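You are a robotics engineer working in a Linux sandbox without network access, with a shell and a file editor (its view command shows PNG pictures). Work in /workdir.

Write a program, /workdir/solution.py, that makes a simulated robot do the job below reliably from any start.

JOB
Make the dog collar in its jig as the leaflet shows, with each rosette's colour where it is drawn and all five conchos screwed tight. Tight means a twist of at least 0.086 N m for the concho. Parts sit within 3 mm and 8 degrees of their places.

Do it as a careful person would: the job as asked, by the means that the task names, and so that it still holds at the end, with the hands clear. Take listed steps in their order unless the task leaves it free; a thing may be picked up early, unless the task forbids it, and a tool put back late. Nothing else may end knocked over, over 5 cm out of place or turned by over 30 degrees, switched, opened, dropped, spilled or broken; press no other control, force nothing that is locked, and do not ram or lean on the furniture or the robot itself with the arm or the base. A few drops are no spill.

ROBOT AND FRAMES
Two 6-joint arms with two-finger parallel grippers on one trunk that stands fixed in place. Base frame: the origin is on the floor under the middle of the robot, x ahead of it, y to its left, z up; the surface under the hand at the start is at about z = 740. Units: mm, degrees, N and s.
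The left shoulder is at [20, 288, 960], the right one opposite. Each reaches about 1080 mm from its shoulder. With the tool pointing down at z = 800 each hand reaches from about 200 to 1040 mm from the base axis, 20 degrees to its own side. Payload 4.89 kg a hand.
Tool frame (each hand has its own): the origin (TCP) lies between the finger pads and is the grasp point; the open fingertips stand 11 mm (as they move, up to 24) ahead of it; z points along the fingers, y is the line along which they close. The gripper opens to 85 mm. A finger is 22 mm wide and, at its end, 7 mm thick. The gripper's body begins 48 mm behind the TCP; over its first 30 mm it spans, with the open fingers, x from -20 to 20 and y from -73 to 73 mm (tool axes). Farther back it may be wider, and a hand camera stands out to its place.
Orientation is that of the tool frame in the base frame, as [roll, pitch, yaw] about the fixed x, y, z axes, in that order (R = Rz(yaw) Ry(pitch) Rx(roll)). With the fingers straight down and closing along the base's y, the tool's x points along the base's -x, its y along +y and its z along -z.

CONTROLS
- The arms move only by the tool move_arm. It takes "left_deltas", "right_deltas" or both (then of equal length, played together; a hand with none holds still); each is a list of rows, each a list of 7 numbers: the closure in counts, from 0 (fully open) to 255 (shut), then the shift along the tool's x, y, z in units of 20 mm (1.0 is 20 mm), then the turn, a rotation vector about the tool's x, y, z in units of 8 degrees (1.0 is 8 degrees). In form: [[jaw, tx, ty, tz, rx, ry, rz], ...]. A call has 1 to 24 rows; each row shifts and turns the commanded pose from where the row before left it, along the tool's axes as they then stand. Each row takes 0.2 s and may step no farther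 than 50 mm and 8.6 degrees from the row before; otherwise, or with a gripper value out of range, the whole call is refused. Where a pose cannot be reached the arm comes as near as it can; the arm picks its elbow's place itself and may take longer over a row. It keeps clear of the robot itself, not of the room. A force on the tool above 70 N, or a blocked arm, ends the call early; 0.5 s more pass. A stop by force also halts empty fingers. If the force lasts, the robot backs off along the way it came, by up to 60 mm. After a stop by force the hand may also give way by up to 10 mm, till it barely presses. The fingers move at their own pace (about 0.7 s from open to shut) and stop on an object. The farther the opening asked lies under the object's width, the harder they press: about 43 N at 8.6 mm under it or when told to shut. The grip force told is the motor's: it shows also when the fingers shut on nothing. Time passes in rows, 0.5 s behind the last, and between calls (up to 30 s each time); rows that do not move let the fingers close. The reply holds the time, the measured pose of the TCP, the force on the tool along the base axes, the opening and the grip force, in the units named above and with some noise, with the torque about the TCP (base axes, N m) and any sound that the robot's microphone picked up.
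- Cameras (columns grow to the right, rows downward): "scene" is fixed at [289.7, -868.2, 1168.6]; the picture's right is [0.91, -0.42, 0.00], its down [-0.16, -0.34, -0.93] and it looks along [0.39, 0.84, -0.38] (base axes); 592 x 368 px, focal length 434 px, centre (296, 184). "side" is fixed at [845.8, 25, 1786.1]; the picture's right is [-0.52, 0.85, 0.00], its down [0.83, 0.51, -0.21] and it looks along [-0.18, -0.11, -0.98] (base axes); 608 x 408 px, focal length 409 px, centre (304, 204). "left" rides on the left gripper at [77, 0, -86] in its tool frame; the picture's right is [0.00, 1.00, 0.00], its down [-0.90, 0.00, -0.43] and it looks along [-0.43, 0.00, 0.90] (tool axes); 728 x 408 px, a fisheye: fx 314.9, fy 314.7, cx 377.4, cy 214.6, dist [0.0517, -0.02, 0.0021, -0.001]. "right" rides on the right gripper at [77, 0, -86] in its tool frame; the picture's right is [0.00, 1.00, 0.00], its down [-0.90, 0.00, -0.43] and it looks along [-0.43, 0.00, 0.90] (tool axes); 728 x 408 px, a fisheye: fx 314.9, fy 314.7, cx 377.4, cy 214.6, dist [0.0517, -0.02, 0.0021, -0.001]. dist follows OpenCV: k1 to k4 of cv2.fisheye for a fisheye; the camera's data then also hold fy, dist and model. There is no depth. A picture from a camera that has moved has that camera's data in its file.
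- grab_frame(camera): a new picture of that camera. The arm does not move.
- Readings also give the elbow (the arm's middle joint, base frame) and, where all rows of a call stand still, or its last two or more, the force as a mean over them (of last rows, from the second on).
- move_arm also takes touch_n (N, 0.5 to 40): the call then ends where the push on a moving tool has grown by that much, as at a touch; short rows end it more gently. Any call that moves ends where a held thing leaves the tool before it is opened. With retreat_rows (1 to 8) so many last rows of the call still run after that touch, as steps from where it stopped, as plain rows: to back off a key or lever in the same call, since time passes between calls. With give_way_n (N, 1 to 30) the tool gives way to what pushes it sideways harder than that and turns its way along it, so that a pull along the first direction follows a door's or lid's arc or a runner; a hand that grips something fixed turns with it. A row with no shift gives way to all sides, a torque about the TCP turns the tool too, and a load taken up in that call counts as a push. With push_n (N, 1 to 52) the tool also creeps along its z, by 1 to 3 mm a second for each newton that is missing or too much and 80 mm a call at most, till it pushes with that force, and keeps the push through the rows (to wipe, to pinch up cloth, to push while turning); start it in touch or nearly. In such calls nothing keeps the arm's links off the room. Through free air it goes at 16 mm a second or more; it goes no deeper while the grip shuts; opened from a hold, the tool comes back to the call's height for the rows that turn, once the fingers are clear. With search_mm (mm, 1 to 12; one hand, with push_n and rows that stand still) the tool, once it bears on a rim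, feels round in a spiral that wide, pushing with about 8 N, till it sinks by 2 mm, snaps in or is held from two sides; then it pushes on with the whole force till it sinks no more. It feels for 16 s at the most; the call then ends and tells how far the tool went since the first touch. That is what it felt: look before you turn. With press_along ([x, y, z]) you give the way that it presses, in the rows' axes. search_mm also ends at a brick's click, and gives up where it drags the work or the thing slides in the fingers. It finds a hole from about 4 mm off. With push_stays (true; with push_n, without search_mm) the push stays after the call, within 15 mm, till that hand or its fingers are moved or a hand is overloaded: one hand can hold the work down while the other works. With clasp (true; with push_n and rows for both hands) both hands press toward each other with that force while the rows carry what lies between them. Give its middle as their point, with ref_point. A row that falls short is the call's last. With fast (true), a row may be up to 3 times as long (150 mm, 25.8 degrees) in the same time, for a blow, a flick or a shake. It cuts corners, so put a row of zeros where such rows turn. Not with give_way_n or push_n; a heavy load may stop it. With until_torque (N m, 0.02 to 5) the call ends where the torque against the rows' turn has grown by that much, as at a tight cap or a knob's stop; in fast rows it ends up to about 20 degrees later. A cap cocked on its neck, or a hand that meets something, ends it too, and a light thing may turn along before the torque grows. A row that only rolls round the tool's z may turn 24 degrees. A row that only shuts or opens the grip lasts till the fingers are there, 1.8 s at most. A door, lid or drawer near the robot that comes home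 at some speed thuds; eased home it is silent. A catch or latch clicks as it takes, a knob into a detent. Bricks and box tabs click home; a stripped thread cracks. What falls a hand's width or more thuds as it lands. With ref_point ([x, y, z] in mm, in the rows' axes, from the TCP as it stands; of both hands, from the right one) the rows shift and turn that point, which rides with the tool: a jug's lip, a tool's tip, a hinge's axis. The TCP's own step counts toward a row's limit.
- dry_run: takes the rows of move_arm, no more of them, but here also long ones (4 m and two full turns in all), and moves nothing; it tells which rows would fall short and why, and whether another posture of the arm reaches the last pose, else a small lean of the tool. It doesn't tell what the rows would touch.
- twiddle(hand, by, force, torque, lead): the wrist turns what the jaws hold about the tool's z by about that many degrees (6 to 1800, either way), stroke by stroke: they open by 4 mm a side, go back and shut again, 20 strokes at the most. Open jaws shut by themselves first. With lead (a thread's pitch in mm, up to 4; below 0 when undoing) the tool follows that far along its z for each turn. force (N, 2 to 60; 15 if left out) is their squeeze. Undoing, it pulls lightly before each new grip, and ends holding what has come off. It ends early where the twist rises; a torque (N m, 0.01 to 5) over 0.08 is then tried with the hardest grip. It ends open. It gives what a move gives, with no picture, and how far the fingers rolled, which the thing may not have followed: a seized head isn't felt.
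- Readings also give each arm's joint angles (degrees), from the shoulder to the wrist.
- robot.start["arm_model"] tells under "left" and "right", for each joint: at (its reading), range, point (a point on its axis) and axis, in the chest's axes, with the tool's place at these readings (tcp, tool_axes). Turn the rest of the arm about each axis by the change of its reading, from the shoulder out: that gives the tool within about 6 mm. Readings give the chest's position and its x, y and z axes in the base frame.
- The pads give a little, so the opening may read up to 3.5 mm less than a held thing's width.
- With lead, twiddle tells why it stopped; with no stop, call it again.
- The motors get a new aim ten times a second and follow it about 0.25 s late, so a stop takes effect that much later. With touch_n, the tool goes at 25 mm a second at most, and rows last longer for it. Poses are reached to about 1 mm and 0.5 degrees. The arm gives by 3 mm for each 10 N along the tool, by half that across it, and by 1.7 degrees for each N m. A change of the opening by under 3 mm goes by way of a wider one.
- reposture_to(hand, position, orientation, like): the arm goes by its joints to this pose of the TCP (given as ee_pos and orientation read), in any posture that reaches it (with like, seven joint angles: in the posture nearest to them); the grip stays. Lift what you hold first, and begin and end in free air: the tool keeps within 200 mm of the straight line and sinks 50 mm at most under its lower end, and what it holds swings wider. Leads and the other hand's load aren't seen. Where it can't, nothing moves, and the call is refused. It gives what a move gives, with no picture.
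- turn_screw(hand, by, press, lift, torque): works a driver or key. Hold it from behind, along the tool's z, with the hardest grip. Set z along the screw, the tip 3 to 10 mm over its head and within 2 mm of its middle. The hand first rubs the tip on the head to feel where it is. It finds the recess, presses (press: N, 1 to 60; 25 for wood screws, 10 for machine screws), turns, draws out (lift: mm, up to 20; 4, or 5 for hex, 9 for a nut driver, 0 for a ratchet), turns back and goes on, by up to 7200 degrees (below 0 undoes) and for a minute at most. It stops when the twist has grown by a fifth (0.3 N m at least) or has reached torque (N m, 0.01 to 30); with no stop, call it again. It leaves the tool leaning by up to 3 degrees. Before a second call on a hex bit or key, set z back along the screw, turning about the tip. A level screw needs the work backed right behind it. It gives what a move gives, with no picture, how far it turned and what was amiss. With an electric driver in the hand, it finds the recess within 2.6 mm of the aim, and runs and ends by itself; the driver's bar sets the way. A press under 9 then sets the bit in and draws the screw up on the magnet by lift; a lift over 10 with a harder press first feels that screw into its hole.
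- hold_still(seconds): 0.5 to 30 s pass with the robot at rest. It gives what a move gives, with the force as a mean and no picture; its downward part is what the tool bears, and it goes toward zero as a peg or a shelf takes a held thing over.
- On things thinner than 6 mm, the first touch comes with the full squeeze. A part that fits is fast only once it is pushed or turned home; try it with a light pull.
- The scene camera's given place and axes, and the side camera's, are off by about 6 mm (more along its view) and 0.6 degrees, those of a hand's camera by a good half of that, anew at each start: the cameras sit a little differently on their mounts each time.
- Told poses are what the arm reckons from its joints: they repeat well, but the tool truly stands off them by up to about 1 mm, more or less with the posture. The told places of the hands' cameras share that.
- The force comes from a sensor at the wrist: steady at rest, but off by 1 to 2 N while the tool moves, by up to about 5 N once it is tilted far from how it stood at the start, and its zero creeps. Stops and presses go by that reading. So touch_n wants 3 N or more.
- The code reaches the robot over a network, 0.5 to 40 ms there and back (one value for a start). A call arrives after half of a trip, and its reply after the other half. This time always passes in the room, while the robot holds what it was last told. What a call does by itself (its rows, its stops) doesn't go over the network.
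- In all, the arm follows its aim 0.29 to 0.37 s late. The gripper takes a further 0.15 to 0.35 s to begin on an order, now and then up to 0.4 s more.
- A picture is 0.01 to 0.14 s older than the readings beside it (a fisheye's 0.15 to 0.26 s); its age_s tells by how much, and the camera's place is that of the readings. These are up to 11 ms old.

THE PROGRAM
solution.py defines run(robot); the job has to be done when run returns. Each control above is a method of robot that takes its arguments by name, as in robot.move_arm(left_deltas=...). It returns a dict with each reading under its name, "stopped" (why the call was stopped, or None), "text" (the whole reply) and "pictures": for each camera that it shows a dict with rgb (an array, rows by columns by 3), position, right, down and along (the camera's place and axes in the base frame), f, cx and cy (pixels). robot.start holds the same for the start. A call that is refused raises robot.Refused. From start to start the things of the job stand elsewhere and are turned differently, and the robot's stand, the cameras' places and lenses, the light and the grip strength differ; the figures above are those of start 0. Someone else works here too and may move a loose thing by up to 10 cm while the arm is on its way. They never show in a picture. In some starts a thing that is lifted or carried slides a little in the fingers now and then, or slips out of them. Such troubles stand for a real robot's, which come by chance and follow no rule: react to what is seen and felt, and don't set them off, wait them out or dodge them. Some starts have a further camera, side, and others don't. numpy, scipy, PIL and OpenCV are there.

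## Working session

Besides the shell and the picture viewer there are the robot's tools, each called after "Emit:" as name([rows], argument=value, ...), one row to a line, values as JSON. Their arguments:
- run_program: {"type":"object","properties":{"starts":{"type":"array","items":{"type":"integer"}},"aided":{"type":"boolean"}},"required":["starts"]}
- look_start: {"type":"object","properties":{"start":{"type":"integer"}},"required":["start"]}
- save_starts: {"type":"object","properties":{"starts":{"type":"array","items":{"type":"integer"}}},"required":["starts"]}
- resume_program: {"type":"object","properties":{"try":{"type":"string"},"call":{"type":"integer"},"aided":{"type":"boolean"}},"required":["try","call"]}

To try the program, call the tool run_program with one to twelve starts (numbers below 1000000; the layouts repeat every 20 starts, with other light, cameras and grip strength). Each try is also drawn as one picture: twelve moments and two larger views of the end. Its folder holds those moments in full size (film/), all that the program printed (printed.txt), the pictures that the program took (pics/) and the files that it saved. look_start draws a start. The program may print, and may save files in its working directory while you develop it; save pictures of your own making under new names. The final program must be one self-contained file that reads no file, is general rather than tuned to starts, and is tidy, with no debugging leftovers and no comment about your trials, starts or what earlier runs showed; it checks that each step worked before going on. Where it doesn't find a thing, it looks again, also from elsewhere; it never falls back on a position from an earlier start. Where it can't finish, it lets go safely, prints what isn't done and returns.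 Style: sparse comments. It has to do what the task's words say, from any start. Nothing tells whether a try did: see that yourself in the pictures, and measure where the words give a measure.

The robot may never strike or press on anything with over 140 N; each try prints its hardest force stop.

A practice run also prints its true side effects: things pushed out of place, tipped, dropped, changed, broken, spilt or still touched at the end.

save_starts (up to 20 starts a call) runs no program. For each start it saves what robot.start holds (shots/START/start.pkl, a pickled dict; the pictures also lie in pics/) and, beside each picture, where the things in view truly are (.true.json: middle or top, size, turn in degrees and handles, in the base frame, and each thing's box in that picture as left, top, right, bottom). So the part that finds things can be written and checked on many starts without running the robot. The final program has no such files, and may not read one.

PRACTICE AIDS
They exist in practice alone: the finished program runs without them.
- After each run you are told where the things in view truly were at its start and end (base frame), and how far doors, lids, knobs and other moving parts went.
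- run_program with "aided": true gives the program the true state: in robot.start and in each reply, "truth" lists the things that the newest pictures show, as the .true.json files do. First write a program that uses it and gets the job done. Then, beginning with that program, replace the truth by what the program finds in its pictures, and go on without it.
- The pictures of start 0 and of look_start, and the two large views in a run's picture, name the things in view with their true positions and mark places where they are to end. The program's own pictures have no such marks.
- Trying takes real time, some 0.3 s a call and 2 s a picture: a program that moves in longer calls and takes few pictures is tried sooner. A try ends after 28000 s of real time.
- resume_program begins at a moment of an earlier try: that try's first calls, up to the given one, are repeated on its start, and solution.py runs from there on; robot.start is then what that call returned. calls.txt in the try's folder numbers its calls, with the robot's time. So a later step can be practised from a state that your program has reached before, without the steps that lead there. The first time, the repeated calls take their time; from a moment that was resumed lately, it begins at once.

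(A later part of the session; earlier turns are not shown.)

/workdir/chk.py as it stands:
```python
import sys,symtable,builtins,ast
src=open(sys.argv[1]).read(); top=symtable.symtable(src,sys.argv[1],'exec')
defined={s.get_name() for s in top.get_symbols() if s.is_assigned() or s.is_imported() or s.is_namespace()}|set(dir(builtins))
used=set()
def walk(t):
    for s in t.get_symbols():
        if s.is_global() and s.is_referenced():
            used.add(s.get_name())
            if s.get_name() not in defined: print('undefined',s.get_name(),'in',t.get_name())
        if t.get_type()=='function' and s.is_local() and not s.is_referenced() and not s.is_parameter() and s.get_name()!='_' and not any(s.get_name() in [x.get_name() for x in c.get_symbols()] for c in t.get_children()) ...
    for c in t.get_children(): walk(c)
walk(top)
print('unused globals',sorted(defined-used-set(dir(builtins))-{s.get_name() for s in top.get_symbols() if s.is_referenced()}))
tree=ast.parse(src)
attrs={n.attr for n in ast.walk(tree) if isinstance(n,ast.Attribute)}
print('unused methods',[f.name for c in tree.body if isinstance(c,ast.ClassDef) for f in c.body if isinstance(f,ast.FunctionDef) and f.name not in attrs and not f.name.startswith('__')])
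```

```bash
cd /workdir; ls; cat build.sh; wc -l src/*.py; cat src/p1.py
```

```text
an.py
base.py
body.py
build.sh
cal1.py
cam.py
chk.py
ed.py
f_exp.py
f_ros.py
f_strip.py
faults.py
final.py
held.py
ik.py
keep_dev.py
keep_sol.py
lg.py
lv.sh
m1.py
montage.py
pics
reg.py
reg2.py
rh.py
runs
shots
solution.py
src
st.py
start0
t1.py
t2.py
t3.py
t4.py
t5.py
t6.py
t7.py
t8.py
th.py
tl.py
ts.py
v
#!/bin/bash
cd /workdir; cat src/p1.py src/p2.py > final.py; python3 chk.py final.py | grep -v "mean in find_bar\|in calibrate\|\['run'\]\|methods \[\]"
if [ "$1" = final ]; then cp final.py solution.py; else cat final.py src/dev.py $1 > solution.py; fi
python3 -c "import solution" && wc -l final.py
   103 src/dev.py
   585 src/p1.py
   555 src/p1_017.py
   580 src/p1_027.py
   690 src/p2.py
   597 src/p2_017.py
   690 src/p2_027.py
  3800 total
"""Assemble the concho dog collar in its jig, with the two hand cameras and touch.

Places are in mm in the bench frame, which each arm measures for itself: the origin is on
the board under the middle post, x points away from the robot, y runs along the posts.
"""
import math
from collections import namedtuple
from contextlib import suppress
from itertools import cycle

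import cv2
import numpy as np
from scipy.optimize import least_squares
from scipy.spatial.transform import Rotation as Rot

UP = np.array([0.0, 0.0, 1.0])
LEVEL = Rot.identity()
TABLE, AHEAD = 740.0, 535.0
CAMERA_ARM = 77.0
CLEAR_Z = 75.0

# The board, the jig and the parts.
BOARD_X, BOARD_Y, MAT_Z = (-70.0, 180.0), 370.0, -12.0
JIG_X, JIG_Y, JIG_Z = 27.5, 215.0, 16.0
POSTS, POST_TOP = (-112.0, -56.0, 0.0, 56.0, 112.0), 33.2
PEG_Z, REST_Z, HOLE_Z = 9.0, 10.0, 13.0
REST_X, REST_Y, GAPS = (65.0, 165.0), 78.0, (-140.0, -28.0, 28.0, 140.0)
STONE_Z, RIM_Z, THREAD_Z = 8.6, 3.0, 30.4
STROKE, SEATING_TURN, TIGHT = 115.0, 800.0, 0.086
HUES = {"cream": -56, "teal": 181, "red": -4, "orange": -40, "green": 207}

# seat: the underside's height in the collar; grip: the fingertips' height over the underside;
# rest: a strip's x on its rests.
Part = namedtuple("Part", "name width thick seat grip length rest", defaults=[None, None])
FACE = Part("face strap", 28.0, 3.5, 15.8, -2.5, 290.0, 85.0)
INLAY = Part("inlay strip", 15.0, 2.0, 19.3, -2.5, 276.0, 145.0)
LARGE = Part("large rosette", 40.0, 3.5, 21.3, -2.0)
SMALL = Part("small rosette", 30.0, 3.0, 24.8, -2.0)
CONCHO = Part("concho", 22.0, 9.5, 27.8, 1.5)

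# The leaflet's colours, post by post.
PATTERN = {LARGE: ("cream", "teal", "cream", "teal", "cream"),
           SMALL: ("teal", "red", "red", "red", "teal")}

# Where a camera looks down from to survey its half of the bench.
PEG_STATIONS = ((-35, 295),)
NEAR_STATIONS = ((-92, 90), (-92, 330), (118, 330), (118, 90))
FAR_STATIONS = ((-170, 160), (-170, 430), (10, 430), (150, 430), (150, 190), (10, 190), (10, 20))

Spot = namedtuple("Spot", "at width contrast spread")
Lead = namedtuple("Lead", "at score part colour")


class Pose(namedtuple("Pose", "at turn")):
    def __mul__(self, other):
        return Pose(self.at + self.turn.apply(other.at), self.turn * other.turn)

    def inv(self):
        return Pose(-self.turn.inv().apply(self.at), self.turn.inv())

    def along(self, x=0.0, y=0.0, z=0.0):
        return Pose(self.at + self.turn.apply([x, y, z]), self.turn)


class Trouble(Exception):
    """A step did not work out."""


def about(axis, degrees):
    return Rot.from_euler(axis, degrees, degrees=True)


def down(yaw=0.0, lean=0.0):
    """Fingers down. At yaw 0 the camera is on the robot's side; a positive lean lowers it."""
    return about("z", yaw) * about("y", 180.0 - lean)


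def heading(turn):
    x, y, _ = turn.apply([0, 1, 0])
    return math.degrees(math.atan2(-x, y))


def tilt(turn):
    return math.degrees(math.acos(np.clip(turn.apply(UP)[2], -1, 1)))


def wrap(angle, period):
    return (angle + period / 2) % period - period / 2


def downhill(turn):
    """The direction in which a tilted part's face slopes down."""
    x, y, _ = turn.apply(UP)
    return math.degrees(math.atan2(y, x))


def apart(a, b):
    return math.hypot(a[0] - b[0], a[1] - b[1])


def raised(point, z):
    return np.array([point[0], point[1], z], float)


def fingertip(opening):
    """How far the fingertips stand ahead of the TCP."""
    return 24.0 + 57.15 * (math.sqrt(1 - (opening / 114.3 - 0.1028) ** 2) - 0.9947)


def on_board(points, margin=0.0):
    x, y = points[..., 0], points[..., 1]
    return (x > BOARD_X[0] - margin) & (x < BOARD_X[1] + margin) & (abs(y) < BOARD_Y + margin)


def on_jig(points, margin=0.0):
    return (abs(points[..., 0]) < JIG_X + margin) & (abs(points[..., 1]) < JIG_Y + margin)


def ground(point):
    return JIG_Z if on_jig(point) else 0.0 if on_board(point) else MAT_Z


def between_rests(point):
    return REST_X[0] < point[0] < REST_X[1] and abs(point[1]) < REST_Y


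def span(half, step):
    return np.arange(-round(half / step), round(half / step) + 1) * step


def circle(count):
    angles = np.arange(count) * 2 * np.pi / count
    return np.column_stack([np.cos(angles), np.sin(angles), np.zeros(count)])


# ---------------------------------------------------------------- pictures

def camera_axes(picture):
    return Rot.from_matrix(np.column_stack([picture[k] for k in ("right", "down", "along")]))


class Patch:
    """What a view shows at a grid of points: log lightness and, as a complex number, colour."""

    def __init__(self, view, points):
        self.points = points
        pixels = view.pixels(points).astype(np.float32)
        rgb = cv2.remap(view.rgb, pixels, None, cv2.INTER_CUBIC).clip(0, 255)
        logs = np.log(rgb + 10)
        self.light, self.red = logs.mean(-1), rgb[..., 0]
        unclipped = ((5.56 - self.light) / 0.08).clip(0, 1)
        self.chroma = logs[..., 0] - logs[..., 1] + 1j * (logs[..., 2] - logs[..., 1]) - unclipped * view.grey
        framed = ((pixels > 2) & (pixels < np.array(view.rgb.shape[1::-1]) - 3)).all(-1)
        lit = np.linalg.norm((pixels - view.middle) / view.focal, axis=-1) < 1.13
        self.seen = framed & lit & ~view.hidden(points)

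    def within(self, reach):
        rows, columns = self.seen.shape
        return np.linalg.norm(self.points - self.points[rows // 2, columns // 2], axis=-1) <= reach

    def tint(self, colour):
        """How strongly a colour shows. Strong light bleaches cream, in the end to white."""
        turned = self.chroma * np.exp(-1j * math.radians(HUES[colour]))
        tint = (turned.real - 2 * abs(turned.imag)).clip(0)
        if colour == "cream":
            unbleached = tint * np.interp(self.red, (180, 230), (1, 3)) + np.interp(self.red, (238, 250), (0, 0.3))
            tint = np.maximum(tint, unbleached.clip(0, 0.3))
        return tint.astype(np.float32)

    def shows(self, colour):
        return self.tint(colour) > 0.12

    def paint(self, colour):
        """Tint on a linear scale, where blur does not shift an edge."""
        return self.tint(colour) * np.exp(self.light)

    def layers(self):
        shine = np.exp(self.light)
        return [shine, shine * self.chroma.real, shine * self.chroma.imag]

    def blackness(self):
        return (-self.light - abs(self.chroma)).astype(np.float32)

    def between_rails(self):
        """Low on narrow bright lines, such as the sides of the jig."""
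        return -cv2.morphologyEx(self.light, cv2.MORPH_TOPHAT, np.ones((11, 11), np.uint8))


class View:
    """A fisheye picture together with the pose of the hand that took it."""

    def __init__(self, picture, arm):
        self.rgb = cv2.GaussianBlur(picture["rgb"].astype(np.float32), (0, 0), 0.6)
        self.focal = np.array([picture["f"], picture["fy"]])
        self.middle = np.array([picture["cx"], picture["cy"]])
        self.dist = [*picture["dist"][::-1], 1.0]
        self.tool, self.opening = arm.pose, arm.opening
        self.told = Pose(arm.pose.at, arm.bench.turn.inv() * camera_axes(picture))
        self.place(arm.mount)
        self.grey = arm.grey
        board = self.plan([np.mean(BOARD_X), 0, 0], (120, 360), 6)
        bare = board.seen & ~on_jig(board.points, 15) & (abs(board.chroma) < 0.3)
        if bare.sum() > 50:
            self.grey += complex(np.median(board.chroma.real[bare]), np.median(board.chroma.imag[bare]))

    def place(self, mount):
        """Set the camera by its offset from the TCP and the error of its told axes."""
        self.eye, turn = self.told * Pose(mount[:3], Rot.from_rotvec(mount[3:], degrees=True))
        self.axes = turn.as_matrix()

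    def pixels(self, points):
        local = (points - self.eye) @ self.axes
        radial = np.hypot(local[..., 0], local[..., 1]) + 1e-9
        angle = np.arctan2(radial, local[..., 2]).clip(0, 1.7)
        scale = angle * np.polyval(self.dist, angle ** 2) / radial
        return local[..., :2] * scale[..., None] * self.focal + self.middle

    def hidden(self, points):
        """Whether the gripper stands between the camera and the points."""
        axes = self.tool.turn.as_matrix()
        eye = (self.eye - self.tool.at) @ axes
        rays = (points - self.eye) @ axes
        hidden = np.zeros(points.shape[:-1], bool)
        for face in (12.0, -12.0):
            share = (face - eye[0]) / np.minimum(rays[..., 0], -1e-6)
            y, z = abs(eye[1] + share * rays[..., 1]), eye[2] + share * rays[..., 2]
            beside = y - self.opening / 2
            finger = (beside > -0.5) & (z < fingertip(self.opening) + 3) & ((beside < 22) | (z < -15))
            hidden |= (share < 1) & (finger | (z < -45))
        return hidden

    def plan(self, centre, half, step, turn=LEVEL):
        """A rectified patch round a point; rows run along x, columns along y."""
        half_x, half_y = np.broadcast_to(half, 2)
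        ex, ey, _ = turn.as_matrix().T
        return Patch(self, centre + span(half_x, step)[:, None, None] * ex
                     + span(half_y, step)[:, None] * ey)

    def onto(self, points, centre, normal=UP):
        """Slide points along their lines of sight onto a plane."""
        rays = points - self.eye
        return self.eye + rays * (((centre - self.eye) @ normal) / (rays @ normal))[..., None]


def ring_mean(image, step, inner, outer, sector=None):
    x, y = np.meshgrid(span(outer, step), span(outer, step))
    kernel = (np.hypot(x, y) >= inner) & (np.hypot(x, y) <= outer)
    if sector is not None:
        kernel &= abs(wrap(np.degrees(np.arctan2(y, x)) - sector, 360)) <= 22.5
    kernel = kernel.astype(np.float32) / kernel.sum()
    return cv2.filter2D(image.astype(np.float32), -1, kernel, borderType=cv2.BORDER_REPLICATE)


def peak(patch, score, allowed=True):
    index = np.unravel_index(np.where(allowed, score, -np.inf).argmax(), score.shape)
    return patch.points[index], float(score[index])


def peaks(patch, score, least, gap):
    found = []
    score = np.where(patch.seen, score, -np.inf)
    while score.max() > least:
        found.append(peak(patch, score))
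        score[np.linalg.norm(patch.points - found[-1][0], axis=-1) < gap] = -np.inf
    return found


def find_spot(view, guess, radius, layers, search, turn=LEVEL):
    """The round patch near a guess that differs most from its surround, or None."""
    step = radius / 12
    patch = view.plan(guess, search + 2 * radius, step, turn)
    image = np.dstack(layers(patch))
    around, squares = (np.atleast_3d(ring_mean(a, step, 1.3 * radius, 1.8 * radius)) for a in (image, image ** 2))
    change = np.atleast_3d(ring_mean(image, step, 0, 0.8 * radius)) - around
    score = np.linalg.norm(change, axis=-1) - 1.5 * np.sqrt((squares - around ** 2).sum(-1).clip(0))
    at, _ = peak(patch, score, patch.within(search))
    for _ in range(3):
        patch = view.plan(at, 2 * radius, step, turn)
        image = np.dstack(layers(patch))
        reach = np.linalg.norm(patch.points - at, axis=-1) / radius
        outside = np.median(image[abs(reach - 1.55) < 0.25], axis=0)
        change = np.median(image[reach < 0.6], axis=0) - outside
        if not change.any() or patch.seen[reach < 1].mean() < 0.9:
            return None
        share = (image - outside) @ change / (change @ change)
        weight = (3 * share - 1).clip(0, 1) * (reach < 1.5)
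        at = np.tensordot(weight, patch.points, 2) / weight.sum()
    if (share[abs(reach - 1.65) < 0.2] > 0.6).mean() > 0.1:
        return None
    spread = np.cov(patch.points.reshape(-1, 3).T, aweights=weight.ravel())
    return Spot(at, 2 * step * math.sqrt(weight.sum() / np.pi), change, spread)


def crossing(views, points):
    """The point nearest to the lines of sight through the points, and by how much they miss it."""
    rays = [(p - v.eye) / np.linalg.norm(p - v.eye) for v, p in zip(views, points)]
    across = [np.eye(3) - np.outer(ray, ray) for ray in rays]
    at = np.linalg.solve(sum(across), sum(m @ v.eye for m, v in zip(across, views)))
    return at, max(np.linalg.norm(m @ (at - v.eye)) for m, v in zip(across, views))


def steepest(profiles, places):
    """Where each profile falls fastest, and how fast."""
    slopes = -np.gradient(cv2.GaussianBlur(profiles.astype(np.float32), (9, 1), 1.5), axis=1)
    best = slopes.argmax(1)
    return places[best], slopes[np.arange(len(best)), best]


# ---------------------------------------------------------------- strips and posts

def leather(part):
    return (lambda patch: patch.paint("orange") / 120) if part is FACE else Patch.blackness


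def find_bar(view, centre, search, feature, width, length, least):
    """The best straight bar of a feature whose middle is near a point, or None."""
    step, best = 2.0, (least, None)
    patch = view.plan(centre, search + length / 2, step)
    image, seen = feature(patch), patch.seen.astype(np.float32)
    middle = (len(image) - 1) / 2
    near = patch.within(search)
    side, piece = round((width / 2 + 5) / step), round(length / 6 / step)
    for yaw in range(-90, 90, 2):
        warp = cv2.getRotationMatrix2D((middle, middle), -yaw, 1)
        turned, clear = (cv2.warpAffine(a, warp, image.shape) for a in (image, seen))
        core, flank = cv2.blur(turned, (1, round(0.3 * width / step) * 2 + 1)), cv2.blur(turned, (3, 3))
        edge = (core - np.maximum(np.roll(flank, side, 0), np.roll(flank, -side, 0))).clip(0, 4 * least)
        edge[cv2.blur(clear, (3, 2 * side + 1)) < 0.9] = 0
        mean = cv2.blur(edge, (piece, 1))
        pieces = np.sort([np.roll(mean, round(k * piece), 1) for k in np.arange(-2.5, 3)], axis=0)
        score = cv2.blur(edge, (round(length / 2 / step) * 2 + 1, 3)) * (pieces[1] > least) * near
        row, column = np.unravel_index(score.argmax(), score.shape)
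        if score[row, column] > best[0]:
            turn = about("z", yaw)
            at = centre + turn.apply([(row - middle) * step, (column - middle) * step, 0])
            best = (score[row, column], Pose(at, turn))
    return best[1]


def fit_strip(view, part, pose):
    """Fit a strip's edges and ends; its apparent length gives its height. None if it is not there."""
    at, turn = pose
    stations, sides = np.linspace(-0.42, 0.42, 15) * part.length, np.array([[1], [-1]])
    for reach in (22.0, 5.0):
        across, along = span(part.width / 2 + 6, 0.25), span(part.length / 2 + reach, 0.25)
        image = leather(part)(view.plan(at, (across[-1], along[-1]), 0.25, turn))
        profiles = np.array([image[:, abs(along - s) < 5].mean(1) for s in stations])
        outer = across > part.width / 2 - 6
        edges, falls = np.stack([steepest(profiles[:, ::side][:, outer], across[outer]) for side in (1, -1)], 1)
        plus, minus = np.median(edges, axis=1)
        line = least_squares(lambda p: (np.polyval(p[:2], stations) + sides * (p[2] - edges)).ravel(),
                             [0, (plus - minus) / 2, (plus + minus) / 2], loss="cauchy", f_scale=0.3)
        spine = image[abs(across - line.x[1]) < 0.3 * part.width].mean(0)
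        outer = along > part.length / 2 - reach
        ends, _ = steepest(np.array([spine[outer], spine[::-1][outer]]), along[outer])
        at = at + turn.apply([line.x[1], (ends[0] - ends[1]) / 2, 0])
        turn = turn * about("z", -math.degrees(line.x[0]))
        at = view.eye + (at - view.eye) * part.length / ends.sum()
    straight = ((abs(line.fun.reshape(2, -1)) < 0.7) & (falls > 0.012)).mean(1)
    fits = straight.mean() > 0.6 and straight.min() > 0.3 and 0.7 < 2 * line.x[2] / part.width < 1.2
    return Pose(at, turn) if fits else None


def find_hole(view, guess, search, turn=LEVEL):
    spot = find_spot(view, guess, 2.8, Patch.layers, search, turn)
    round_hole = spot and 4 < spot.width < 7 and np.trace(spot.spread) < 0.15 * spot.width ** 2
    return spot.at if round_hole and np.linalg.norm(spot.contrast) > 6 else None


def fit_held_strip(view, pose):
    """The pose of a strip in the hand, from its holes. The fingers leave it free to slide and pitch."""
    holes = {y: find_hole(view, pose.along(y=y).at, 14, pose.turn) for y in POSTS}
    holes = {y: at for y, at in holes.items() if at is not None}
    if not holes:
        return None
    seen, layout = np.array(list(holes.values())), np.outer(list(holes), [0, 1, 0])
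    trust = (seen - view.eye)[:, 2] ** 2 / ((seen - view.eye) ** 2).sum(1)

    def moved(p):
        return pose * Pose([0, p[0], p[1]], about("x", p[2]))

    def misfit(p, stiffness):
        at, turn = moved(p)
        gaps = (view.onto(seen, at, turn.apply(UP)) - at - turn.apply(layout)) @ turn.apply([0, 1, 0])
        return np.r_[gaps * trust, stiffness * p * [0.1, 1, 1]]

    fit = least_squares(misfit, np.zeros(3), args=(3.0,))
    if abs(fit.fun).max() > 0.7:
        fit = least_squares(misfit, fit.x, args=(0.03,))
    return moved(fit.x) if abs(fit.fun).max() < 1 else None


def find_post(view, guess, search):
    """The top of a post that is seen from above, by its concentric edges, or None."""
    step = 0.1
    patch = view.plan(guess, search + 5, step)
    layers = np.dstack([patch.light, 0.6 * patch.chroma.real, 0.6 * patch.chroma.imag])
    detail = cv2.GaussianBlur(layers, (0, 0), 2) - cv2.GaussianBlur(layers, (0, 0), 15)
    rows, columns = np.gradient(detail, step, axis=(0, 1))
    energy = (rows ** 2 + columns ** 2).sum(-1)
    edges, busy = ((rows + 1j * columns) ** 2).sum(-1) / (energy + 0.04), energy / (energy + 0.04)
    around = span(3.6, step)[:, None] + 1j * span(3.6, step)
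    rings = np.interp(abs(around), (0.8, 1.6, 2.4, 3.6), (0, 1, 1, 0)) * np.exp(2j * np.angle(around))
    rings /= abs(rings).sum()
    score = cv2.filter2D(edges.real, -1, rings.real) + cv2.filter2D(edges.imag, -1, rings.imag)
    score += (ring_mean(busy, step, 0, 2.8) - ring_mean(busy, step, 3.8, 5)) / 2
    at, score = peak(patch, score, patch.within(search))
    return at if score > 0.33 else None


def find_post_row(view, jig):
    """The middle of the five posts, near that of the jig."""
    patch = view.plan(raised(jig.at, POST_TOP), (14, 190), 0.5, jig.turn)
    shine = np.exp(patch.light)
    score = ring_mean(shine, 0.5, 0, 1.7) - ring_mean(shine, 0.5, 2.3, 3.0)
    widened = cv2.dilate(score, np.ones((7, 17), np.uint8))
    comb = np.sort([np.roll(widened, round(y / 0.5), 1) for y in POSTS], axis=0)
    return peak(patch, comb[0] + comb[1] + score / 10, abs(span(190, 0.5)) < 70)[0]


# ---------------------------------------------------------------- rosettes

def spot_rosettes(view):
    patch = view.plan(raised(view.eye, REST_Z) + [60, 0, 0], (170, 240), 1.0)
    leads = []
    for part, colours in PATTERN.items():
        for colour in sorted(set(colours)):
            inner, outer, beyond = (ring_mean(patch.shows(colour), 1, a * part.width, b * part.width)
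                                    for a, b in ((0.15, 0.3), (0.3, 0.43), (0.6, 0.7)))
            found = peaks(patch, np.minimum(inner, outer) - 1.5 * beyond, 0.4, part.width)
            leads += [Lead(at, score, part, colour) for at, score in found if at[0] < BOARD_X[1] + 70]
    return leads


def fit_rosette(views, part, colour, pose, stiffness=0.0):
    """Fit a rosette's scalloped outline; the result has a petal on its x axis. None if it is not there."""
    spokes, radius = circle(96), 0.474 * part.width
    at, turn = pose
    for reach in (7.0, 3.5, 2.5):
        radii, edges = radius + span(reach, 0.15), []
        for view in views:
            patch = Patch(view, at + turn.apply(spokes)[:, None] * radii[:, None])
            found, _ = steepest(patch.paint(colour), radii)
            beyond, tint = radii - found[:, None], patch.tint(colour)
            inner = (tint * (beyond < -0.5)).sum(1) / (beyond < -0.5).sum(1).clip(1)
            outer = (tint * (beyond > 0.5)).sum(1) / (beyond > 0.5).sum(1).clip(1)
            good = (inner > 0.12) & (outer < 0.6 * inner) & (patch.seen | (abs(beyond) > 1)).all(1)
            edges.append((at + turn.apply(spokes) * found[:, None])[good])
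        if min(map(len, edges)) < 25:
            return None

        def moved(p):
            return Pose(pose.at + p[:3], pose.turn * about("xy", p[3:5]))

        def misfit(p):
            centre, axes = moved(p)
            gaps = [stiffness * p[2:3], (0.02 + stiffness / 3) * p[3:5], 2 * p[7:]]
            for view, points in zip(views, edges):
                flat = axes.inv().apply(view.onto(points, centre, axes.apply(UP)) - centre)
                sight = axes.inv().apply(centre - view.eye)
                angle, reached = np.arctan2(flat[:, 1], flat[:, 0]), np.hypot(flat[:, 0], flat[:, 1])
                wall = 0.2 * part.thick * abs(flat @ sight / reached / sight[2])
                scallops = p[5] * np.cos(12 * angle) + p[6] * np.sin(12 * angle)
                gaps.append(reached - radius - p[7] - wall - scallops)
            return np.concatenate(gaps)

        fit = least_squares(misfit, np.zeros(8), loss="soft_l1", f_scale=0.3)
        at, turn = moved(fit.x)
    if (abs(fit.fun) < 0.8).mean() < 0.7 or math.hypot(*fit.x[5:7]) < 0.008 * part.width:
        return None
    return Pose(at, turn * about("z", math.degrees(math.atan2(fit.x[6], fit.x[5])) / 12))


def shows_rosette(view, part, colour, pose):
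    rings = circle(24)[:, None] * np.array([0.2, 0.28, 0.36])[:, None] * part.width
    return Patch(view, pose.at + rings @ pose.turn.as_matrix().T).shows(colour).mean() > 0.85


def locate_rosette(views, part, colour, lead):
    """Fit a rosette that may lie higher than thought, or lean on something."""
    for turn in [LEVEL] + [about("yz", (35, yaw)) for yaw in range(0, 360, 60)]:
        for z in (REST_Z, JIG_Z + 8, ground(lead)):
            rosette = fit_rosette(views, part, colour, Pose(raised(lead, z), turn))
            rosette = rosette and fit_rosette(views, part, colour, rosette)
            if rosette and shows_rosette(views[0], part, colour, rosette):
                return rosette
    return None


# ---------------------------------------------------------------- conchos

def find_stone(view, guess, search):
    spot = find_spot(view, guess, 4.3, lambda patch: [patch.tint("teal")], search)
    return spot if spot and 3 < spot.width < 11.5 and spot.contrast[0] > 0.1 else None


def rim_score(patch, step):
    """How well a grey disc of a concho's size stands out at each point."""
    layers = (patch.light, 2 * patch.chroma.real, 2 * patch.chroma.imag)
    gradients = [np.gradient(cv2.GaussianBlur(a.astype(np.float32), (0, 0), 0.5 / step), step) for a in layers]
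    sectors = []
    for sector in range(0, 360, 45):
        sin, cos = math.sin(math.radians(sector)), math.cos(math.radians(sector))
        edge = np.sqrt(sum((sin * rows + cos * columns) ** 2 for rows, columns in gradients))
        sectors.append(ring_mean(edge, step, 10.0, 11.5, sector) - ring_mean(edge, step, 14.0, 16.0, sector))
    colourful = ring_mean(abs(patch.chroma), step, 6, 9)
    return np.sort(sectors, axis=0)[1:5].mean(0) * ((0.2 - colourful) / 0.1).clip(0, 1)


def spot_conchos(view):
    """Likely conchos with a score each; those that show their stone score over 1."""
    patch = view.plan(raised(view.eye, 0) + [55, 0, 0], (135, 190), 0.75)
    teal = patch.tint("teal")
    stones = ring_mean(teal, 0.75, 0, 3) - 2 * ring_mean(teal, 0.75, 7, 11)
    found = [(at, 1 + score) for at, score in peaks(patch, stones, 0.08, 15)]
    found += [(at, score) for at, score in peaks(patch, rim_score(patch, 0.75), 0.03, 15)
              if all(apart(at, stone) > 15 for stone, _ in found)]
    leads = []
    for at, score in found:
        around = Patch(view, at + circle(32)[:, None] * np.array([16.0, 20.0, 24.0])[:, None])
        floor = (around.tint("green") > 0.1) | on_board(around.points, 8)
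        metal = Patch(view, at + circle(24)[:, None] * np.array([6.5, 8.0, 9.5])[:, None])
        at = view.onto(at, raised(at, ground(at) + STONE_Z))
        rosette = on_jig(at, 10) and np.percentile(abs(metal.chroma), 75) > 0.25
        if floor.mean() > 0.6 and around.seen.mean() > 0.7 and not rosette:
            leads.append(Lead(at, score, CONCHO, "silver"))
    return leads


def facing(views, stones):
    """How a concho is turned, from how foreshortened its stone looks in the views."""
    def misfit(turn):
        normal, total = turn.apply(UP), 0.0
        for view, stone in zip(views, stones):
            ray = stone.at - view.eye
            flatten = np.eye(3) - np.outer(ray / ray[2], UP)
            shape = flatten @ (np.eye(3) - 0.93 * np.outer(normal, normal)) @ flatten.T
            gap = np.linalg.norm(shape / np.trace(shape) - stone.spread / np.trace(stone.spread))
            total += math.sqrt(gap + 0.05) + 0.002 * stone.width * normal @ ray / np.linalg.norm(ray)
        return total

    return min((about("yz", (lean, yaw)) for lean in range(0, 91, 10) for yaw in range(-180, 180, 5)), key=misfit)


def fit_concho(views, guess):
    """A concho's middle and turn, from a view from above and slanting ones. None if there is none."""
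    floor = ground(guess)
    patch = views[0].plan(raised(guess, floor + RIM_Z), 30, 0.3)
    rim, score = peak(patch, rim_score(patch, 0.3), patch.within(14))
    sights = [(view, stone) for view in views if (stone := find_stone(view, guess, 14))]
    if len(sights) >= 2:
        views, stones = zip(*sights)
        at, miss = crossing(views, [stone.at for stone in stones])
        if miss < 2.5 and at[2] > floor + 3:
            turn = facing(views, stones)
            if score > 0.06 and apart(at, rim) < (3 if tilt(turn) < 25 else 1.5):
                at, turn = raised(rim, at[2]), LEVEL
            return Pose(at, turn if tilt(turn) > 25 else LEVEL).along(z=CONCHO.thick / 2 - STONE_Z)
    if score < 0.1:
        return None
    upright = any(apart(view.onto(stone.at, raised(rim, floor + STONE_Z)), rim) < 2.5 for view, stone in sights)
    return Pose(raised(rim, floor + CONCHO.thick / 2), LEVEL if upright else about("x", 180))


def free_grips(view, at, floor, width, yaws, shifts):
    """Each yaw with its best shift along the tool's x, those with most room for the fingers first."""
    step, radius = 0.5, width / 2
    patch = view.plan(raised(at, floor + 6), radius + 28, step)
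    outside = ~patch.within(radius + 2) & ~on_jig(patch.points) & patch.seen
    coloured = (abs(patch.chroma) > 0.2) & (patch.tint("green") < 0.05)
    things = (coloured | (patch.light > np.median(patch.light) + 0.4)) & outside
    things = cv2.morphologyEx(things.astype(np.uint8), cv2.MORPH_OPEN, np.ones((5, 5), np.uint8)) > 0
    things |= (on_board(patch.points) & (floor < -4)) | (on_jig(patch.points) & (floor < JIG_Z - 4))
    for y in POSTS:
        things |= np.hypot(patch.points[..., 0], patch.points[..., 1] - y) < CONCHO.width / 2
    room = step * (cv2.distanceTransform((~things).astype(np.uint8), cv2.DIST_L2, 5).clip(0, 10)
                   - cv2.distanceTransform(things.astype(np.uint8), cv2.DIST_L2, 5).clip(0, 20))
    fingers = np.array([[x, sign * (radius + y), 0] for x in span(11, 2.75) for y in (1, 6, 11) for sign in (-1, 1)])

    def merit(grip):
        cells = down(grip[0]).apply(fingers + [grip[1], 0, 0]) / step + len(room) // 2
        cells = cells.round().astype(int)
        return room[cells[:, 0], cells[:, 1]].min() - 0.35 * abs(grip[1]) - abs(grip[0]) / 100

    return sorted((max(((yaw, shift) for shift in shifts), key=merit) for yaw in yaws), key=merit, reverse=True)
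```

```bash
cd /workdir; sed -n 1,420p src/p2.py
```

```text
# ---------------------------------------------------------------- arms

class Arm:
    """One arm with its hand camera, steered in the bench frame."""

    def __init__(self, robot, side):
        self.robot, self.side, self.sign = robot, side, 1 if side == "left" else -1
        self.bench = Pose(np.array([AHEAD, 0.0, TABLE - MAT_Z]), LEVEL)
        self.jaw, self.load, self.grey, self.stopped = 0.0, None, 0j, None
        self.spare_places = cycle([np.array([x, 35.0 * self.sign, 0]) for x in (REST_X[0] + 25, REST_X[1] - 25)])
        self.read(robot.start)
        self.resync()
        picture = robot.start["pictures"][side]
        offset = np.subtract(picture["position"], robot.start[f"{side}_ee_pos"])
        self.mount = np.r_[camera_axes(picture).inv().apply(offset), 0, 0, 0]

    def read(self, reply):
        turn = Rot.from_euler("xyz", reply[f"{self.side}_orientation"], degrees=True)
        self.pose = self.bench.inv() * Pose(np.array(reply[f"{self.side}_ee_pos"]), turn)
        self.opening = reply[f"{self.side}_opening"]
        self.twist = reply[f"{self.side}_ft_torque"][2]

    def rebase(self, frame):
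        self.bench = self.bench * frame
        self.pose, self.aim = frame.inv() * self.pose, frame.inv() * self.aim

    def resync(self):
        self.aim, self.samples = self.pose, 1

    def learn(self):
        """Rows add to a commanded pose that is not told; track it by where the hand ends up."""
        self.samples = min(self.samples + 1, 3)
        shift, turn = self.aim.inv() * self.pose
        self.aim = self.aim * Pose(shift / self.samples, Rot.from_rotvec(turn.as_rotvec() / self.samples))

    def send(self, steps, **options):
        """Play (shift, rotation vector) steps in the tool's axes. False if they were stopped."""
        rows = [[self.jaw, *map(float, np.r_[shift / 20, turn / 8])] for shift, turn in steps]
        for first in range(0, len(rows), 24):
            reply = self.robot.move_arm(**{f"{self.side}_deltas": rows[first:first + 24]}, **options)
            self.read(reply)
            self.stopped = reply["stopped"]
            if self.stopped:
                self.resync()
                return False
        return True

    def follow(self, poses, step=45.0, **options):
        steps, last = [], self.aim
        for pose in poses:
            shift, turn = last.inv() * pose
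            turn = turn.as_rotvec(degrees=True)
            count = 1 + int(max(np.linalg.norm(shift) / step, np.linalg.norm(turn) / 8))
            steps += [(Rot.from_rotvec(-turn * k / count, degrees=True).apply(shift / count), turn / count)
                      for k in range(count)]
            last = pose
        far = np.linalg.norm(last.at - self.aim.at) > 20
        if not self.send(steps, **options):
            return False
        self.aim = last
        if np.linalg.norm(self.pose.at - last.at) > 3:
            self.resync()
        elif far:
            self.learn()
        return True

    def move(self, *poses, step=45.0):
        if not self.follow(poses, step):
            raise Trouble("the move was stopped" if self.holds() or not self.load else "it slipped out")

    def travel(self, at, turn):
        """Go up, across and down."""
        start, end = (raised(point, max(point[2], CLEAR_Z)) for point in (self.aim.at, at))
        midway = down((heading(self.aim.turn) + heading(turn)) / 2)
        self.move(Pose(start, self.aim.turn), Pose(start, self.aim.turn),
                  Pose((start + end) / 2, midway), Pose(end, turn), Pose(np.array(at, float), turn))

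    def rise(self, height, step=15.0):
        self.move(Pose(self.aim.at + height * UP, self.aim.turn), step=step)

    def lower(self, z, step=2.0, force=4.0):
        """Go straight down to a height. False if something was touched first."""
        free = self.follow([Pose(raised(self.aim.at, z), self.aim.turn)], step, touch_n=force)
        if free and self.pose.at[2] > z + 5:
            raise Trouble("the arm does not reach")
        return free

    def reaches(self, pose):
        shift, turn = self.aim.inv() * pose
        row = [self.jaw, *map(float, np.r_[shift / 20, turn.as_rotvec(degrees=True) / 8])]
        return "fall short" not in self.robot.dry_run(**{f"{self.side}_deltas": [row]})["text"]

    def settle(self, pose, angle):
        """Come to a pose from above, again and again until the joints stick close to it."""
        for k in range(6):
            offset = np.array([3.0 * (-1) ** k, 3.0 * (-1) ** (k // 2), 4.0])
            self.move(Pose(pose.at + offset, pose.turn * about("xyz", (1, 1, 1.5))), pose)
            self.rest()
            if apart(self.pose.at, pose.at) < 0.35 and abs(heading(self.pose.turn) - heading(pose.turn)) < angle:
                return
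            self.learn()

    def roll(self, degrees, feed=0.0, **options):
        """Turn about the tool's z, clockwise from above."""
        count = 1 + int(abs(degrees) / 24)
        free = self.send([(UP * feed / count, UP * degrees / count)] * count, **options)
        if free:
            self.aim = self.aim * Pose(UP * feed, about("z", degrees))
        return free

    def feel_for_hole(self):
        """Search round in a spiral under light pressure. True if the held part caught."""
        self.send([(0 * UP, 0 * UP)] * 3, push_n=4, search_mm=2)
        self.resync()
        return "two sides" in str(self.stopped)

    def drag(self, shift):
        """Press lightly on what is under the fingertips and draw it along."""
        count = 1 + int(np.linalg.norm(shift) / 2)
        self.send([(self.aim.turn.inv().apply(shift) / count, 0 * UP)] * count, push_n=5)
        self.resync()

    def set_jaws(self, opening):
        self.jaw = 255 * (1 - min(opening, 85) / 85)
        self.send([(0 * UP, 0 * UP)])

    def holds(self):
        return self.load is not None and -5.5 < self.opening - self.load.width < 2.5

    def release(self):
        self.load = None
        self.set_jaws(self.opening + 10)

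    def let_go(self):
        self.release()
        self.rise(max(5.0, CLEAR_Z - self.aim.at[2]))

    def rest(self):
        self.read(self.robot.hold_still(seconds=0.5))

    def look(self):
        self.rest()
        view = View(self.robot.grab_frame(camera=self.side)["pictures"][self.side], self)
        self.grey = view.grey
        return view

    def look_down_on(self, point, yaw=0.0, height=CLEAR_Z):
        self.travel(raised(point, height) + about("z", yaw).apply([CAMERA_ARM, 0, 0]), down(yaw))
        return self.look()

    def look_aslant(self, point, yaw=0.0):
        self.travel(raised(point, CLEAR_Z), down(yaw))
        return self.look()

    def park(self):
        home = self.bench.inv() * Pose(np.array([450.0, 530.0 * self.sign, 1050.0]), down())
        if apart(self.pose.at, home.at) > 20:
            self.move(Pose(raised(self.aim.at, max(self.aim.at[2], 130)), self.aim.turn))
            self.travel(*home)


# ---------------------------------------------------------------- measuring the bench

def find_jig(arm, height):
    """Put the arm's bench frame on the jig."""
    for point in ((-100, 60), (-190, 220), (-190, -100), (20, 220), (20, -100)):
        view = arm.look_down_on(point, height=290)
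        jig = find_bar(view, raised(point, JIG_Z) + [100, 0, 0], 170, Patch.between_rails, 36, 400, 0.09)
        if jig:
            view = arm.look_down_on(jig.at, heading(jig.turn), height)
            jig = find_bar(view, jig.at, 70, Patch.between_rails, 36, 400, 0.09)
        if jig:
            arm.rebase(Pose(raised(find_post_row(view, jig), 0), jig.turn))
            arm.rebase(measure_posts(arm, 0, search=12))
            return
    raise Trouble("the jig was not found")


def feel_height(arm):
    """Touch the strap in the jig, between two posts."""
    touch = JIG_Z + fingertip(0)
    arm.set_jaws(0)
    arm.travel([0, GAPS[2] * arm.sign, CLEAR_Z], down())
    if not arm.lower(touch - 20, 3.0):
        arm.rise(4)
        if not arm.lower(touch - 20, 0.7):
            arm.rebase(Pose((arm.pose.at[2] - touch) * UP, LEVEL))
            arm.rise(30)
            return
    raise Trouble("the jig was not felt")


def calibrate(arm):
    """Find how the camera sits on the hand, from the face strap's holes."""
    arm.set_jaws(85)
    strap, views = find_strip(arm, FACE), []
    for x, z, yaw, lean in ((0, 120, 0, 0), (0, 45, 90, 0), (0, 45, 0, 25), (0, 45, -90, 0),
                            (30, 45, 0, -20), (-80, 50, 0, 0)):
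        arm.travel(strap.at + [x, 0, z], down(yaw, lean))
        views.append(arm.look())
    start = state = np.concatenate([arm.mount] + [strap.along(y=y, z=1).at for y in POSTS])
    for search in (10, 3):
        sights = [(view, k, view.pixels(at)) for view in views for k, hole in enumerate(state[6:].reshape(5, 3))
                  if (at := find_hole(view, hole, search)) is not None]

        def misfit(p):
            for view in views:
                view.place(p[:6])
            gaps = [view.pixels(p[6:].reshape(5, 3)[k]) - pixel for view, k, pixel in sights]
            return np.concatenate(gaps + [0.01 * (p - start)])

        state = least_squares(misfit, state, loss="soft_l1", f_scale=0.3).x
        gaps = abs(misfit(state)[:2 * len(sights)])
    if len(sights) < 15 or np.percentile(gaps, 85) > 0.6:
        raise Trouble("the camera could not be calibrated")
    error = HOLE_Z - np.median(state[8::3])
    arm.mount = state[:6] + np.r_[error * UP @ views[0].axes if abs(error) < 3 else 0 * UP, 0, 0, 0]


def measure_posts(arm, yaw, beside=0.0, search=5.0):
    """The pose of the row of posts, from its two ends."""
    ends = []
    for y in (POSTS[0], POSTS[-1]):
        for height in (CLEAR_Z, CLEAR_Z + 25):
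            end = find_post(arm.look_down_on((beside, y), yaw, height), np.array([0, y, POST_TOP]), search)
            if end is not None:
                ends.append(end)
                break
    if len(ends) < 2 or abs(apart(*ends) - (POSTS[-1] - POSTS[0])) > 2.5:
        raise Trouble("the posts were not seen")
    x, y, _ = ends[1] - ends[0]
    return Pose(raised(np.mean(ends, axis=0), 0), about("z", math.degrees(math.atan2(-x, y))))


def find_strip(arm, part, first=(70, 0)):
    """A strip's middle, wherever it lies."""
    for point in (first, (70, 0), (-50, 0), (30, 120), (30, -120), (140, 0), (-130, 0)):
        view = arm.look_down_on(point, height=110)
        bar = find_bar(view, raised(point, REST_Z + 3) + [40, 0, 0], 100, leather(part), part.width, part.length, 0.06)
        strip = bar and fit_strip(view, part, bar)
        if bar and not (strip and abs(strip.at[1] - point[1]) < 20 and (on_rests(strip) or in_jig(part, strip))):
            view = arm.look_down_on((strip or bar).at, heading(bar.turn), 110)
            bar = strip or find_bar(view, bar.at, 40, leather(part), part.width, part.length, 0.06)
            strip = bar and fit_strip(view, part, bar) or strip
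        if strip and MAT_Z - 4 < strip.at[2] < POST_TOP + 8:
            return strip
    raise Trouble(f"the {part.name} was not found")


def on_rests(strip):
    return REST_X[0] + 5 < strip.at[0] < REST_X[1] and abs(strip.at[1]) < 45 and abs(strip.at[2] - REST_Z - 1.5) < 3


def in_jig(part, strip):
    x, y, z = strip.at
    return abs(x) < 2.5 and abs(y) < 5 and z < part.seat + part.thick / 2 + 4 and abs(heading(strip.turn)) < 1.5


def sight_post(arm, y, yaw=0.0):
    """A view from right above a post, and the post's top. The bench frame follows a shifted board."""
    guess = np.array([0, y, POST_TOP])
    for height, search in ((CLEAR_Z - 6, 4.5), (CLEAR_Z + 15, 8), (CLEAR_Z + 5, 20), (CLEAR_Z, 4.5)):
        view = arm.look_down_on(guess, yaw, height)
        top = find_post(view, guess, search)
        if top is not None and apart(top, guess) <= 4.5:
            return view, top
        if top is not None:
            arm.rebase(Pose(top - guess, LEVEL))
    raise Trouble("the post was not seen")


# ---------------------------------------------------------------- handling

def pick_up(arm, part, base, yaw, shift=0.0, margin=10.0, leans=(0, -6, -12)):
    """Grip a part whose underside is at base, lift it, and return its pose in the tool frame."""
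    reach = fingertip(part.width)
    tips = raised(base.at, max(base.at[2] + part.grip, ground(base.at) - 2.5))
    grips = [Pose(tips, down(yaw, lean)).along(x=shift, z=-reach) for lean in leans]
    grip = next((grip for grip in grips if arm.reaches(grip)), grips[0])
    arm.set_jaws(part.width + margin)
    above = max(base.at[2] + part.thick, POST_TOP if on_jig(tips, 30) else REST_Z) + 7
    arm.travel(raised(grip.at, above + reach), grip.turn)
    arm.lower(grip.at[2])
    if arm.pose.at[2] - fingertip(arm.opening) > base.at[2] + max(0.5 * part.thick, 2.5):
        raise Trouble(f"the fingers found no room beside the {part.name}")
    return close_on(arm, part, base)


def close_on(arm, part, pose):
    arm.set_jaws(part.width - 11)
    arm.load = part
    hold = arm.pose.inv() * pose
    if arm.holds():
        arm.rise(22)
    if not arm.holds():
        raise Trouble(f"the {part.name} is not in the fingers")
    return Pose(hold.at * [1, 0, 1], hold.turn)


def set_down(arm, place, yaw, lean=0.0):
    """Lower what is held until it bears on something, and let go."""
    reach = fingertip(arm.load.width)
    arm.travel(*Pose(place + 25 * UP, down(yaw, lean)).along(z=-reach))
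    arm.lower(reach - 3, 1.5)
    arm.release()
    arm.rise(25)


def put_aside(arm):
    """Lay the held part where it can be gripped anew, and return the place."""
    strip = arm.load.rest
    place = np.array([strip, 0, REST_Z]) if strip else next(arm.spare_places)
    set_down(arm, place, -90 if strip else 0)
    return place


def thread(arm, hold, post, sink, least):
    """Lower the held part over its post by sink, or at least by least. False if it stays on top."""
    top = Pose(raised(post.at, POST_TOP), post.turn) * hold.inv()
    arm.travel(top.at + 7 * UP, top.turn)
    arm.settle(Pose(top.at + 2.5 * UP, top.turn), 0.15 if arm.load.length else 1.0)
    arm.lower(top.at[2] - sink, 1.3)
    if top.at[2] - arm.pose.at[2] < least:
        arm.lower(top.at[2] - sink, 0.8, force=9)
    if not arm.holds():
        raise Trouble("it slipped out")
    if top.at[2] - arm.pose.at[2] < least:
        touched = max(top.at[2], arm.pose.at[2])
        caught = arm.feel_for_hole() or touched - arm.pose.at[2] > least
        # A concho may have taken the thread unfelt, and would lift the collar.
        if not caught and arm.load.name != CONCHO.name:
            arm.rise(12)
            return False
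    arm.release()
    return True


def return_strip(arm, part, strip):
    """Take a fallen strip back to its rests or, where it cannot be gripped, draw it away from the jig."""
    offset = np.clip(min((gap - strip.at[1] for gap in GAPS), key=abs), -56, 56)
    base, yaw = strip.along(y=offset, z=-part.thick / 2), heading(strip.turn) - 90
    # Only the corners of leaning pads catch a thin strip that lies flat.
    lean = -7 if base.at[2] < ground(base.at) + 1.5 else 0
    try:
        pick_up(arm, part._replace(grip=-15), base, yaw, margin=4, leans=[lean])
    except Trouble:
        arm.let_go()
        outward = np.array([np.sign(base.at[0]), 0, 0])
        arm.set_jaws(0)
        arm.travel(raised(base.at + outward * (part.width / 2 - 1), CLEAR_Z - 5), down(yaw))
        arm.lower(fingertip(0) + ground(base.at) - 2)
        arm.drag(outward * np.clip(REST_X[0] + 2 - part.width / 2 - abs(base.at[0]), 3, 46))
        arm.rise(25)
    else:
        set_down(arm, np.array([part.rest, offset, REST_Z]), -90, lean)


def lay_strip(arm, part):
    strip = find_strip(arm, part)
    for _ in range(4):
        if not (in_jig(part, strip) or on_rests(strip)):
            return_strip(arm, part, strip)
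            strip = find_strip(arm, part)
    if on_rests(strip):
        row = measure_posts(arm, -90)
        base = Pose(raised(strip.at, REST_Z), strip.turn)
        hold = Pose(pick_up(arm, part, base, heading(strip.turn) - 90).at, down(-90).inv())
        for attempt in range(3):
            if attempt:
                row = measure_posts(arm, -90, beside=24)
                arm.travel([22, 0, CLEAR_Z - 8], down(-90))
            seen = fit_held_strip(arm.look(), (arm.pose * hold).along(z=part.thick - 0.5))
            hold = arm.pose.inv() * seen.along(z=0.5 - part.thick) if seen else hold
            if thread(arm, hold, row, POST_TOP - part.seat + part.grip - 1.5, 4):
                break
        else:
            raise Trouble(f"the {part.name} does not go over the posts")
        arm.rise(25)
        strip = find_strip(arm, part, first=(-50, 0))
    if not in_jig(part, strip):
        raise Trouble(f"the {part.name} is not in the jig")


def pick_rosette(arm, view, part, rosette, choice):
    """Grip a rosette. Its pose in the tool frame, or None if the grip is only good for putting it aside."""
    bottom = rosette.at[2] - part.thick / 2
    floor = min((PEG_Z, ground(rosette.at)), key=lambda z: abs(z - bottom))
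    flat = tilt(rosette.turn) < 6 and abs(floor - bottom) < 2.5
    petal = wrap(heading(rosette.turn), 30)
    if tilt(rosette.turn) < 8:
        yaws = petal + np.arange(-75, 76, 30)
    else:
        yaws = wrap(downhill(rosette.turn), 180) + span(12, 12)
    base = Pose(raised(rosette.at, floor if flat else bottom), about("z", petal))
    grips = free_grips(view, base.at, max(base.at[2] - 3, ground(base.at)), part.width, yaws, span(9, 4.5))
    yaw, shift = grips[choice % len(grips)]
    hold = pick_up(arm, part if flat else part._replace(grip=-6), base, yaw, shift)
    return hold if flat and abs(shift) < 5 and tilt(arm.pose.turn) > 177 else None


def place_rosette(arm, colour, hold, y):
    part = arm.load
    view, post = sight_post(arm, y, heading(hold.turn.inv()))
    held = (arm.pose * hold).along(z=part.thick / 2)
    middle, seen = held.at, fit_rosette([view], part, colour, held, 3.0)
    if seen and np.linalg.norm(seen.at - middle) < 1.5 and tilt(seen.turn) < 8:
        middle = raised((seen.at + middle) / 2, middle[2])
    elif (hole := find_hole(view, middle + UP, 4)) is None or apart(hole, middle) > 2:
        raise Trouble(f"the {part.name} has shifted in the fingers")
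    hold = arm.pose.inv() * Pose(middle - part.thick / 2 * UP, LEVEL)
    if not thread(arm, hold, Pose(post, LEVEL), POST_TOP - part.seat + part.grip - 1.2, 2.5):
        raise Trouble(f"the {part.name} does not go over its post")
    arm.rise(20)


def rosette_seated(arm, part, colour, y):
    """Whether the rosette shows round its post, and nothing is felt above the post's top."""
    arm.set_jaws(0)
```

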